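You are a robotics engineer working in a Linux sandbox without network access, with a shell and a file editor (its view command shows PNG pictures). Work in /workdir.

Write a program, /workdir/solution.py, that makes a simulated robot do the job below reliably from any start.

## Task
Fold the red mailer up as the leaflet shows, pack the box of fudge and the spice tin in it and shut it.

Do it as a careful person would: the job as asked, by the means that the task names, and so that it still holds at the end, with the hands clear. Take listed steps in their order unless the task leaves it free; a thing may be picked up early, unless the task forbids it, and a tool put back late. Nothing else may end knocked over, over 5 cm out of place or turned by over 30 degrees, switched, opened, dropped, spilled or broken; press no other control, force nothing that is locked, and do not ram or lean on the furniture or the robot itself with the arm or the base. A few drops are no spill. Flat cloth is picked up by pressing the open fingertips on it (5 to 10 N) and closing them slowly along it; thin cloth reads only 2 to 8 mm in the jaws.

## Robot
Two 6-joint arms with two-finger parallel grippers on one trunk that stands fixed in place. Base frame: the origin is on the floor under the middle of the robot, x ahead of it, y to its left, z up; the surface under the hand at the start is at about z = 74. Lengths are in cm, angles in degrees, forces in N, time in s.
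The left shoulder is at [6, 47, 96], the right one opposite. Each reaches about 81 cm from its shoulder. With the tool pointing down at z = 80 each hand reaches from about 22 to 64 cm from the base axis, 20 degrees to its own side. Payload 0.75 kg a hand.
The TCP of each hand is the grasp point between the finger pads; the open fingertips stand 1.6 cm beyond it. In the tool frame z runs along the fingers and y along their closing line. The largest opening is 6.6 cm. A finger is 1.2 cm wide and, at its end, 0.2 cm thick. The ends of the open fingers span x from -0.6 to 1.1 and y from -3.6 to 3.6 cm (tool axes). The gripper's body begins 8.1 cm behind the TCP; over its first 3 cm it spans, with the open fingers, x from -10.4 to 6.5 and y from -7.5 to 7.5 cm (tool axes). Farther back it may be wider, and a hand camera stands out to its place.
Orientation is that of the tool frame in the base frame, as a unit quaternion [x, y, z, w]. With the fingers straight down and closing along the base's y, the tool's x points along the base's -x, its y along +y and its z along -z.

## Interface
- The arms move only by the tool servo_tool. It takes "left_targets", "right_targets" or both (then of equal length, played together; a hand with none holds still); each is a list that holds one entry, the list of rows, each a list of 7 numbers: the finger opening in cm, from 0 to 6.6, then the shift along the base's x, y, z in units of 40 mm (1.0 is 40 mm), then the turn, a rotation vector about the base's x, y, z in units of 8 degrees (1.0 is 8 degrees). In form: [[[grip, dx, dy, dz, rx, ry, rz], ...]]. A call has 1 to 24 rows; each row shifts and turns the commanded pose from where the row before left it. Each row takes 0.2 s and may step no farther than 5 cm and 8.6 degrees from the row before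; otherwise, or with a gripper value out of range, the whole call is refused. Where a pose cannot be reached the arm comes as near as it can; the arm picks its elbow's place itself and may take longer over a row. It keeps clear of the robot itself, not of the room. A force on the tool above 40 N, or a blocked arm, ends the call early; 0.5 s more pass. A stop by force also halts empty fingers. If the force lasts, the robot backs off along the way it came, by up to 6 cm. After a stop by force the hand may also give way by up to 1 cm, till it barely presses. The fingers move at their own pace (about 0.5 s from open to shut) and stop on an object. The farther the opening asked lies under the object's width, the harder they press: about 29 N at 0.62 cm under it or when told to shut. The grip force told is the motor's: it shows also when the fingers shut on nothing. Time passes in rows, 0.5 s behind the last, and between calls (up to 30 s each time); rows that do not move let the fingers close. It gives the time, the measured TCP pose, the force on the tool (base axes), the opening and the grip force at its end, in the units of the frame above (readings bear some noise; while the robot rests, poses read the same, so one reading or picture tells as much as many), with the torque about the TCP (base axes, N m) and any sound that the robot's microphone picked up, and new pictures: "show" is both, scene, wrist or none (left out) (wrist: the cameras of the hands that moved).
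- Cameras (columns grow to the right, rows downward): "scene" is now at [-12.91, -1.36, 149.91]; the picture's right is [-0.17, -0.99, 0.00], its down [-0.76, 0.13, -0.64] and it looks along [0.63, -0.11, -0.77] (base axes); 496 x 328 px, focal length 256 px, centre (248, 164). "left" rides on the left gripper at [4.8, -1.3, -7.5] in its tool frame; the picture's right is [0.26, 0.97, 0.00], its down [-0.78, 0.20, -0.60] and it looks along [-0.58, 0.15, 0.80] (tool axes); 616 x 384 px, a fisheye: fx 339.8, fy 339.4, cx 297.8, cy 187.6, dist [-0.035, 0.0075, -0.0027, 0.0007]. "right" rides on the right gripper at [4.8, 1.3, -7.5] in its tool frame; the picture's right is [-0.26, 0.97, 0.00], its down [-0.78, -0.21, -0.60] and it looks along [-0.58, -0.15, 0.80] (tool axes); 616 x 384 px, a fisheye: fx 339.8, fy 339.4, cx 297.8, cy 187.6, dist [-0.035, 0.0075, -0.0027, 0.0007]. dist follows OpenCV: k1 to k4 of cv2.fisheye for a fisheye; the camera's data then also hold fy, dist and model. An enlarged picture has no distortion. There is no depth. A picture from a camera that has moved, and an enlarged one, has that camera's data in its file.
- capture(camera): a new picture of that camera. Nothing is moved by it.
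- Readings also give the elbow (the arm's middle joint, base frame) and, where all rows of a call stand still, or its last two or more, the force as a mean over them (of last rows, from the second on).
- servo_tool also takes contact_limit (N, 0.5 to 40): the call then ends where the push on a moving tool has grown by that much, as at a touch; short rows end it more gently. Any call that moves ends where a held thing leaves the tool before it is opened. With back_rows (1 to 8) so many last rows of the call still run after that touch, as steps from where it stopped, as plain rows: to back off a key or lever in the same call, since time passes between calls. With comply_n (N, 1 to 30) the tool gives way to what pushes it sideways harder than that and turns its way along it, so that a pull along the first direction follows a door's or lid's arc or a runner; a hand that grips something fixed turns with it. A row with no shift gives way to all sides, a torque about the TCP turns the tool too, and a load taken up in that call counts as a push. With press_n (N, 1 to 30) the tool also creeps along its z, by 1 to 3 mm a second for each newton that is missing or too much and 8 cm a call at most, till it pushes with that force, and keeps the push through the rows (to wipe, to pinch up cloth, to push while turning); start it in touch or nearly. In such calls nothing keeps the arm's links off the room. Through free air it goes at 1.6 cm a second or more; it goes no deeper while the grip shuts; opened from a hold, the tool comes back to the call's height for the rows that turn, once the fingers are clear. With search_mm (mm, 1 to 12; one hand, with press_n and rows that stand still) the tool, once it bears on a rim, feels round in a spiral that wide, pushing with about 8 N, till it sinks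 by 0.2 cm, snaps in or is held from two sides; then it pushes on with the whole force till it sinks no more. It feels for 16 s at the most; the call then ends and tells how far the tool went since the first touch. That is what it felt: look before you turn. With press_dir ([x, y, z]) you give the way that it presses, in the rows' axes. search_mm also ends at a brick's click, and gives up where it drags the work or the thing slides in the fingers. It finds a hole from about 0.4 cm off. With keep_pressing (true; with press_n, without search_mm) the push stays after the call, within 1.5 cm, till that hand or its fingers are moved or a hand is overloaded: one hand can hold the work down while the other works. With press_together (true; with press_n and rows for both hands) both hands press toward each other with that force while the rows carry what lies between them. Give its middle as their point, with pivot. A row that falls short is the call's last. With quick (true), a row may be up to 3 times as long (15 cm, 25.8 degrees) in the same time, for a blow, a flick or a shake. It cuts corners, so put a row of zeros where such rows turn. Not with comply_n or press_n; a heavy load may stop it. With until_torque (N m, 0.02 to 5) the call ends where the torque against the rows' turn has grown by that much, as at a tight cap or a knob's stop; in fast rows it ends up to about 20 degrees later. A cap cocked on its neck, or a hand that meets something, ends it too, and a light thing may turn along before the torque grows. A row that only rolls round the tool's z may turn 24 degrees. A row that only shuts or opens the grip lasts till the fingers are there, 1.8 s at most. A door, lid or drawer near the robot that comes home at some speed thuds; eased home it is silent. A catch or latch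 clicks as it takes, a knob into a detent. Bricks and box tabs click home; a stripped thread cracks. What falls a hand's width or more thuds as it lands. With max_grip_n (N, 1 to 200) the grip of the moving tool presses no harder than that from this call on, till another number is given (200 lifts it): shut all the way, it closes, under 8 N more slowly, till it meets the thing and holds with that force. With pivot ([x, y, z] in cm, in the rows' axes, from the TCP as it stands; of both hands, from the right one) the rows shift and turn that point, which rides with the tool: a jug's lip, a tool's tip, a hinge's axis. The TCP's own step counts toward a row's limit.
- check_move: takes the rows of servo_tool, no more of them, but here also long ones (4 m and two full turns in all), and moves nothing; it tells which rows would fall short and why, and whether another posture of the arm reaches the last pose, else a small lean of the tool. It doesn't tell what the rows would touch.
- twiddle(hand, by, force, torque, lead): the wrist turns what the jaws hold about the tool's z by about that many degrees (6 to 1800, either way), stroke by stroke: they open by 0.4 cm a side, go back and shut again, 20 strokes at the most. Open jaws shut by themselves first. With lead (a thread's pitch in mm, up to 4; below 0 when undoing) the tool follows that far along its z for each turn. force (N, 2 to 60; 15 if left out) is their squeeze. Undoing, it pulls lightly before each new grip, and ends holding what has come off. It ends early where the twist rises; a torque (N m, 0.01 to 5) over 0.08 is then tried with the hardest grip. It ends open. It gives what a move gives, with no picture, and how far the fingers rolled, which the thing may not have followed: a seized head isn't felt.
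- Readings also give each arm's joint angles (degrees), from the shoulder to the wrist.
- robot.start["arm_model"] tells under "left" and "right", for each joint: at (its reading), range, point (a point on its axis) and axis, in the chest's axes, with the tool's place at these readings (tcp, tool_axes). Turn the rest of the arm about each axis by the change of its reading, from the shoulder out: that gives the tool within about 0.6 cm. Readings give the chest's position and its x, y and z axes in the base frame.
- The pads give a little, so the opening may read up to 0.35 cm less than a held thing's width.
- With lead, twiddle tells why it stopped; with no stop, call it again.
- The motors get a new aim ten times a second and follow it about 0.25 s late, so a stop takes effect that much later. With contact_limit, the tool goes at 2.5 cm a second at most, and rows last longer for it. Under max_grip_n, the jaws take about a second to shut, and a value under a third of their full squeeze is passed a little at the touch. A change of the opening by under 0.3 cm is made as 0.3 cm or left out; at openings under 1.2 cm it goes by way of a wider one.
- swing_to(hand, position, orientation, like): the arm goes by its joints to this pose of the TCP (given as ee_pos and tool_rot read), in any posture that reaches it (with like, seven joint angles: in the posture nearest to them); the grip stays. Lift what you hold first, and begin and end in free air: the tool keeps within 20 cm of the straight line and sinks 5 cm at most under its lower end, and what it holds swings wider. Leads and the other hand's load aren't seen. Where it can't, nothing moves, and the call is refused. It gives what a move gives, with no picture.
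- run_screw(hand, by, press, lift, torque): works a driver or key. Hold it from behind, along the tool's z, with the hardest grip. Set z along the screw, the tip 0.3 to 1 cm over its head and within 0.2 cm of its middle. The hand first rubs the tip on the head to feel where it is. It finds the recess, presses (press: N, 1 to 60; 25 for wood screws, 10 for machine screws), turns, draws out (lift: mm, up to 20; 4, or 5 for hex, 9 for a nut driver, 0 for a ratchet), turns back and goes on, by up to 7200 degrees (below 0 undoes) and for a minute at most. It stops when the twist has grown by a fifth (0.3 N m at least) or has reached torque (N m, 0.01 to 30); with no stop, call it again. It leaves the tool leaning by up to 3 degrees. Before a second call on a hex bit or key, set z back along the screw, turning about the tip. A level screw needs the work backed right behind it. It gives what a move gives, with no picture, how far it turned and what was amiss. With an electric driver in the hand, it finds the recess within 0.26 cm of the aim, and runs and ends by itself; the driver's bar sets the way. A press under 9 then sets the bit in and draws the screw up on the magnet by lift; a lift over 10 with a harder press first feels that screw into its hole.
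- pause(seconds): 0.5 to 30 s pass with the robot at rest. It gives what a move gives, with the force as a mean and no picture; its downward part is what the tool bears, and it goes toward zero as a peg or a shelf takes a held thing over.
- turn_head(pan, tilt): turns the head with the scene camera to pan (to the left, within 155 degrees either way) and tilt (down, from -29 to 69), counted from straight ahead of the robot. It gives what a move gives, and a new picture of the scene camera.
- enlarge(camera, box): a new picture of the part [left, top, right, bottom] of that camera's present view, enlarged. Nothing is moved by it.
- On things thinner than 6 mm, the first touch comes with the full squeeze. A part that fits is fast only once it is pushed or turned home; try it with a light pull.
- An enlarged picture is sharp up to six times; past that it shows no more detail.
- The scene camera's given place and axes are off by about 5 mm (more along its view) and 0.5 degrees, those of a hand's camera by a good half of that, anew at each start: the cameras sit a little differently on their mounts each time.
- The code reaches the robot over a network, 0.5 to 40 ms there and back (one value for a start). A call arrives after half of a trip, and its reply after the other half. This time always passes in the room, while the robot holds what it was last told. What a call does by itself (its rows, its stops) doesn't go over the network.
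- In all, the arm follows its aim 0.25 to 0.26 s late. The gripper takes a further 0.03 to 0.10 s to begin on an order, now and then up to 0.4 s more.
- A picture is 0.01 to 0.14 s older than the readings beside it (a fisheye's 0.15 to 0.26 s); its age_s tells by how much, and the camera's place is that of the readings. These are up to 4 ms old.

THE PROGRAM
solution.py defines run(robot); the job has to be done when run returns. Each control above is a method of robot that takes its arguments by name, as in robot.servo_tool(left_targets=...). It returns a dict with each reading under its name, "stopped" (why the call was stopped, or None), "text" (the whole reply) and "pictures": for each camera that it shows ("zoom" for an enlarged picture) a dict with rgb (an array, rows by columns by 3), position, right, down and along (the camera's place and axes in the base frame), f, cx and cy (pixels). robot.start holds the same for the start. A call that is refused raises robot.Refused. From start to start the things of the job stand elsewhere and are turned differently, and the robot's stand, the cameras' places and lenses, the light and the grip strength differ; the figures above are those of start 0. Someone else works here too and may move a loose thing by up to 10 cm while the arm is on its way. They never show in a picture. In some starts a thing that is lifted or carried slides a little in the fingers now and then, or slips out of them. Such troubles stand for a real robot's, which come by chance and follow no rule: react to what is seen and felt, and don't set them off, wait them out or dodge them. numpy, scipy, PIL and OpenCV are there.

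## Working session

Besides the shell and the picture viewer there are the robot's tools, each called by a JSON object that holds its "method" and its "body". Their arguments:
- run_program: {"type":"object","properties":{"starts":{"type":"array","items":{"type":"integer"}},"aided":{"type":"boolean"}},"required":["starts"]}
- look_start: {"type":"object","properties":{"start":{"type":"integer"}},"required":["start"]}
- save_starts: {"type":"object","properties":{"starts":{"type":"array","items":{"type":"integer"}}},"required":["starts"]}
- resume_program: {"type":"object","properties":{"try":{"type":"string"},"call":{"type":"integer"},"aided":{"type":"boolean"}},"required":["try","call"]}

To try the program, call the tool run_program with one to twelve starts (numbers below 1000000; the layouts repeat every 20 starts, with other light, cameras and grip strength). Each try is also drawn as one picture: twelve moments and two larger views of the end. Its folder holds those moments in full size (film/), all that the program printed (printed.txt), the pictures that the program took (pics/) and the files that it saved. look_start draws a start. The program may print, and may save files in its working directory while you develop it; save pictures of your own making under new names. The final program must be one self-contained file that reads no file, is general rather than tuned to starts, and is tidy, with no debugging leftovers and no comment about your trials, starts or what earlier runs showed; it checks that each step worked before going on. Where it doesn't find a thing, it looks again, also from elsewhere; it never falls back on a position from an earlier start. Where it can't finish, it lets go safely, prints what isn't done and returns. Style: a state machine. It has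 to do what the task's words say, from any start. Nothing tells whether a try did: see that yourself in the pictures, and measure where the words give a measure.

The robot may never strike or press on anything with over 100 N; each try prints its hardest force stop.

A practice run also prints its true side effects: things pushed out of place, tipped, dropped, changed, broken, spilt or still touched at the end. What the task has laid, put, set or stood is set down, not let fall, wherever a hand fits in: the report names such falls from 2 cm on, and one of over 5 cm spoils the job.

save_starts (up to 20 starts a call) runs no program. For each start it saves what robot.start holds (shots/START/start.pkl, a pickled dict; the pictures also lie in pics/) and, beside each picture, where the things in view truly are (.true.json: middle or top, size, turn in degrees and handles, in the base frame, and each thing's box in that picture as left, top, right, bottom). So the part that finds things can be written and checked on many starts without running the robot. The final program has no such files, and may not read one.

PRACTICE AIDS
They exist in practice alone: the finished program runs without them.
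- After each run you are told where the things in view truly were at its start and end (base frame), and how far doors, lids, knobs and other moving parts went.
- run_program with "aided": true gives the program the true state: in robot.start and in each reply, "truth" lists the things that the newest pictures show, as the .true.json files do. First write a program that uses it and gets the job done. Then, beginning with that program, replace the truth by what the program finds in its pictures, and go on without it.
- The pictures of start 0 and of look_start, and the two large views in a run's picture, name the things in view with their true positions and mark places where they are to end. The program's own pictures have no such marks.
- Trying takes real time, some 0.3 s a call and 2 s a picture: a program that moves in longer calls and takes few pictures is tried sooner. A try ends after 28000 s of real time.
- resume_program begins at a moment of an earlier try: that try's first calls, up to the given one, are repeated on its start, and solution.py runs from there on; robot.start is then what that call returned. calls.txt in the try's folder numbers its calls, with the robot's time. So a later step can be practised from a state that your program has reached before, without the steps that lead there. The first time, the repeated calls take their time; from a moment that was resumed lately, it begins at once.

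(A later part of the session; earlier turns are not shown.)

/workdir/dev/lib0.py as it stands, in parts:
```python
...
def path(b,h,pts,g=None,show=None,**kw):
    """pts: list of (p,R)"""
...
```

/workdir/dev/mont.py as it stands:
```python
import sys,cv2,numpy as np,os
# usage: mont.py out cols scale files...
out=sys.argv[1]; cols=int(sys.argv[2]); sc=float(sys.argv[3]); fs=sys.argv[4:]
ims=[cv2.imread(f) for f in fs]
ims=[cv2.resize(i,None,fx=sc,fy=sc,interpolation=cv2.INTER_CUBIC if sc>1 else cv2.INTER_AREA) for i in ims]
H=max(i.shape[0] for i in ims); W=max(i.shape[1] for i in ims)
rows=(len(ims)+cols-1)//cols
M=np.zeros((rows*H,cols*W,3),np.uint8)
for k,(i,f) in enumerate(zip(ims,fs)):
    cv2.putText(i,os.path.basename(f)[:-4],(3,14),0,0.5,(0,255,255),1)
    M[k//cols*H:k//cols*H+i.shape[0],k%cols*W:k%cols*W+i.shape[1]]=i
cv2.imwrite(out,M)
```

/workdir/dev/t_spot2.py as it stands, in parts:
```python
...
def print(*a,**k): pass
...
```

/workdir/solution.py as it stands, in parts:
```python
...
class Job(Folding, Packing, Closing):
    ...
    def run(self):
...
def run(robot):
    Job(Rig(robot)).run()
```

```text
truly, parts that move: red mailer right inner wall turns from 90 (shut) to 0 (open) degrees: 0 at the start, 0 to 98.9 on the way, 96 at the end; red mailer right wall top turns from 90 (shut) to 0 (open) degrees: 0 at the start, -0.9 to 99.7 on the way, 83.3 at the end; red mailer left lid wing turns from 90 (shut) to 0 (open) degrees: 0 at the start, -0.3 to 172 on the way, 91.4 at the end; red mailer right outer wall turns from 90 (shut) to 0 (open) degrees: -0 at the start, -0 to 90.5 on the way, 89.6 at the end; red mailer lid turns from 90 (shut) to 0 (open) degrees: -0 at the start, -1.2 to 91.5 on the way, 91.5 at the end; red mailer right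 front ear turns from 90 (shut) to 0 (open) degrees: -0 at the start, -21.2 to 172 on the way, 89.5 at the end; red mailer tuck flap turns from 90 (shut) to 0 (open) degrees: -0 at the start, -0 to 115 on the way, 88.1 at the end; red mailer left back ear turns from 90 (shut) to 0 (open) degrees: 0 at the start, 0 to 164.6 on the way, 89.5 at the end
Trouble at 'pack the fudge and the tin': the spice tin is not where it was.
The mailer is folded, packed and shut.

start 2018: the program ran to its end; ended at 1146 s after 670 calls; force stops 0; side effects: none; picture: runs/064_start2018/film.png
truly, at the start (base frame, cm): red mailer middle [34.2, 13.6, 74.1], turned -103.0 degrees; box of fudge middle [38.4, -13.0, 74.9], turned -23.0 degrees; red mailer inside top [34.6, 13.6, 74.3], turned -103.0 degrees; spice tin middle [53.7, -12.4, 74.9], turned 63.0 degrees; red mailer left outer wall middle [37.0, 25.4, 74.1], turned to -0.0 degrees (shut 90.0, open 0.0); red mailer left back ear middle [45.0, 22.3, 74.1], turned to 0.0 degrees (shut 90.0, open 0.0); red mailer back wall middle [42.7, 11.6, 74.1], turned to -0.0 degrees (shut 90.0, open 0.0); red mailer right inner wall middle [29.8, -5.0, 74.1], turned to 0.0 degrees (shut 90.0, open 0.0); red mailer left wall top middle [37.9, 28.9, 74.1], turned to 0.0 degrees (shut 90.0, open 0.0); red mailer left front ear middle [28.5, 26.2, 74.1], turned to -0.0 degrees (shut 90.0, open 0.0); red mailer front wall middle [25.9, 15.6, 74.1], turned to -0.0 degrees (shut 90.0, open 0.0); red mailer right wall top middle [30.6, -1.6, 74.1], turned to 0.0 degrees (shut 90.0, open 0.0); red mailer left inner wall middle [38.7, 32.3, 74.1], turned to 0.0 degrees (shut 90.0, open 0.0); red mailer right outer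 wall middle [31.5, 1.9, 74.1], turned to -0.0 degrees (shut 90.0, open 0.0); red mailer left lid wing middle [53.3, 19.5, 74.1], turned to 0.0 degrees (shut 90.0, open 0.0); red mailer right back ear middle [40.0, 1.1, 74.1], turned to 0.0 degrees (shut 90.0, open 0.0)
truly, at the end (base frame, cm): red mailer middle [36.0, 7.0, 74.1], turned -102.0 degrees; box of fudge middle [36.9, 10.3, 75.2], turned 169.0 degrees; red mailer left wall top middle [37.7, 15.4, 80.7], turned to 83.7 degrees (shut 90.0, open 0.0); red mailer left outer wall middle [37.8, 15.7, 77.4], turned to 89.6 degrees (shut 90.0, open 0.0); red mailer left inner wall middle [37.7, 15.0, 77.5], turned to 95.7 degrees (shut 90.0, open 0.0); red mailer left lid wing middle [37.7, 14.5, 78.0], turned to 92.3 degrees (shut 90.0, open 0.0); red mailer right wall top middle [34.3, -1.3, 80.7], turned to 82.9 degrees (shut 90.0, open 0.0); red mailer left back ear middle [40.6, 14.8, 77.2], turned to 89.5 degrees (shut 90.0, open 0.0); red mailer right outer wall middle [34.2, -1.6, 77.4], turned to 89.6 degrees (shut 90.0, open 0.0); red mailer right back ear middle [37.2, -1.9, 77.2], turned to 89.5 degrees (shut 90.0, open 0.0); red mailer right inner wall middle [34.4, -0.9, 77.5], turned to 96.5 degrees (shut 90.0, open 0.0); red mailer right front ear middle [31.3, -0.7, 77.3], turned to 89.5 degrees (shut 90.0, open 0.0); red mailer right lid wing middle [34.7, 0.0, 78.1], turned to 103.2 degrees (shut 90.0, open 0.0); red mailer lid middle [36.1, 7.0, 80.4], turned to 91.5 degrees (shut 90.0, open 0.0); red mailer front wall middle [30.7, 8.1, 77.4], turned to 89.3 degrees (shut 90.0, open 0.0); red mailer tuck flap middle [31.0, 8.1, 77.3], turned to 88.1 degrees (shut 90.0, open 0.0)
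truly, parts that move: red mailer left outer wall turns from 90 (shut) to 0 (open) degrees: -0 at the start, -0.1 to 90.4 on the way, 89.6 at the end; red mailer left back ear turns from 90 (shut) to 0 (open) degrees: 0 at the start, 0 to 161.3 on the way, 89.5 at the end; red mailer back wall turns from 90 (shut) to 0 (open) degrees: -0 at the start, -0 to 91.2 on the way, 91.1 at the end; red mailer right inner wall turns from 90 (shut) to 0 (open) degrees: 0 at the start, 0 to 109.4 on the way, 96.5 at the end; red mailer left wall top turns from 90 (shut) to 0 (open) degrees: 0 at the start, -0.3 to 99.6 on the way, 83.7 at the end; red mailer left front ear turns from 90 (shut) to 0 (open) degrees: -0 at the start, -21.9 to 172 on the way, 89.5 at the end; red mailer front wall turns from 90 (shut) to 0 (open) degrees: -0 at the start, -0 to 144.4 on the way, 89.3 at the end; red mailer right wall top turns from 90 (shut) to 0 (open) degrees: 0 at the start, -0.1 to 99.5 on the way, 82.9 at the end
The mailer is folded, packed and shut.
```

```bash
cd /workdir; python3 - <<'E'
import glob,os,subprocess
fs=[]
for s in (1032,2012,2011,2010,2007,2000,2003,2004,2006,2009,2016,2018):
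    p=sorted(glob.glob(f'runs/064_start{s}/pics/*.png'),key=lambda f:int(os.path.basename(f).split('_')[0]))
    hands=[k for k,f in enumerate(p) if f.endswith(('_left.png','_right.png'))]
    # last hand picture that belongs to packing: followed by two zooms, preceded closely by another hand picture
    k=max(k for k in hands if k-2 in hands or k-1 in hands or k-3 in hands and p[k-2].endswith('scene.png'))
    fs+=[p[k+1],p[-1]]
    print(s,os.path.basename(p[k+1]),os.path.basename(p[-1]))
subprocess.run(['python3','dev/mont.py','/tmp/chk.png','6','0.5',*fs])
E
cmp solution.py dev/final_v57.py && cmp solution.py runs/064_start2018/solution.py && echo same
```

```text
1032 632_zoom.png 728_zoom.png
2012 625_zoom.png 721_zoom.png
2011 625_zoom.png 723_zoom.png
2010 720_zoom.png 805_zoom.png
2007 638_zoom.png 732_zoom.png
2000 654_zoom.png 749_zoom.png
2003 647_zoom.png 730_zoom.png
2004 660_zoom.png 854_zoom.png
2006 699_zoom.png 779_zoom.png
2009 636_zoom.png 730_zoom.png
2016 677_zoom.png 776_zoom.png
2018 623_zoom.png 723_zoom.png
same
```

View /tmp/chk.png

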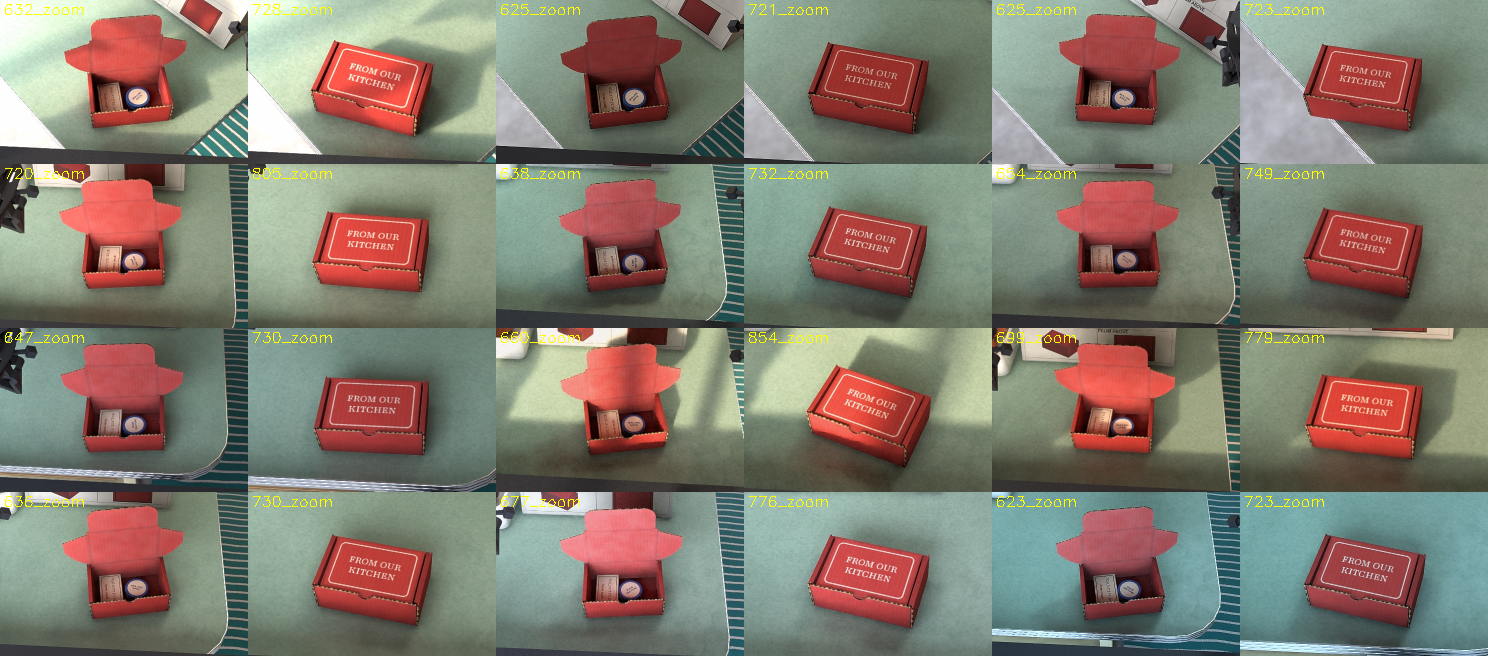

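```bash
cd /workdir; grep -n "^\s*#\| # " solution.py | grep -v -- "# ----" | cut -c1-170; echo; grep -n "print(\|open(\|pickle\|imwrite\|truth\|np.load" solution.py | cut -c1-150; tail -8 solution.py
```

```text
12:# Geometry (cm and degrees throughout)
107:# Arm kinematics
165:# The shape of a hand, for keeping clear
227:# Moving the soft arms precisely
485:# The mailer: panels of the blank in its own axes (u across, v toward the lid)
625:# Cameras and calibration against the flat blank
854:# Finding the blank, the free table and the things to pack
1168:# Hand poses on the mailer m; level vectors and spots are in its own axes
1380:# Choosing where on the table each stage of the job is done
1548:# Getting the hands to the mailer, holding it and moving it about
1806:# Folding the walls
2023:# Picking the goods up and setting them down
2355:# Shutting the lid
2500:# The job as a state machine
2682:        # The flap needs the left hand's height to a few millimetres; a touch on flat card tells it better than later looks do.

1036:def footprint(outlines):
1061:        view, below = top_view(camera), footprint(blank.corners())
1062:        own = grown(below, 1.0) | grown(footprint([item.corners for item in items]), 2.5)
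1544:        return footprint(outlines)
2246:        card = Distances(footprint(self.mailer.corners()))
2289:        card = Distances(footprint(self.mailer.corners()))
2667:                if not self.shift(item, Distances(grown(footprint([corners for m in places for corners in m.corners()]), 6.0))):
2744:            print(f"Trouble while letting go: {trouble}.")
2751:                print(f"Not done: {state.__doc__}, and all that follows.")
2756:                print(f"Trouble at '{state.__doc__}': {trouble}.")
2758:        print("The mailer is folded, packed and shut.")
            except Trouble as trouble:
                print(f"Trouble at '{state.__doc__}': {trouble}.")
                self.recover()
        print("The mailer is folded, packed and shut.")


def run(robot):
    Job(Rig(robot)).run()
```

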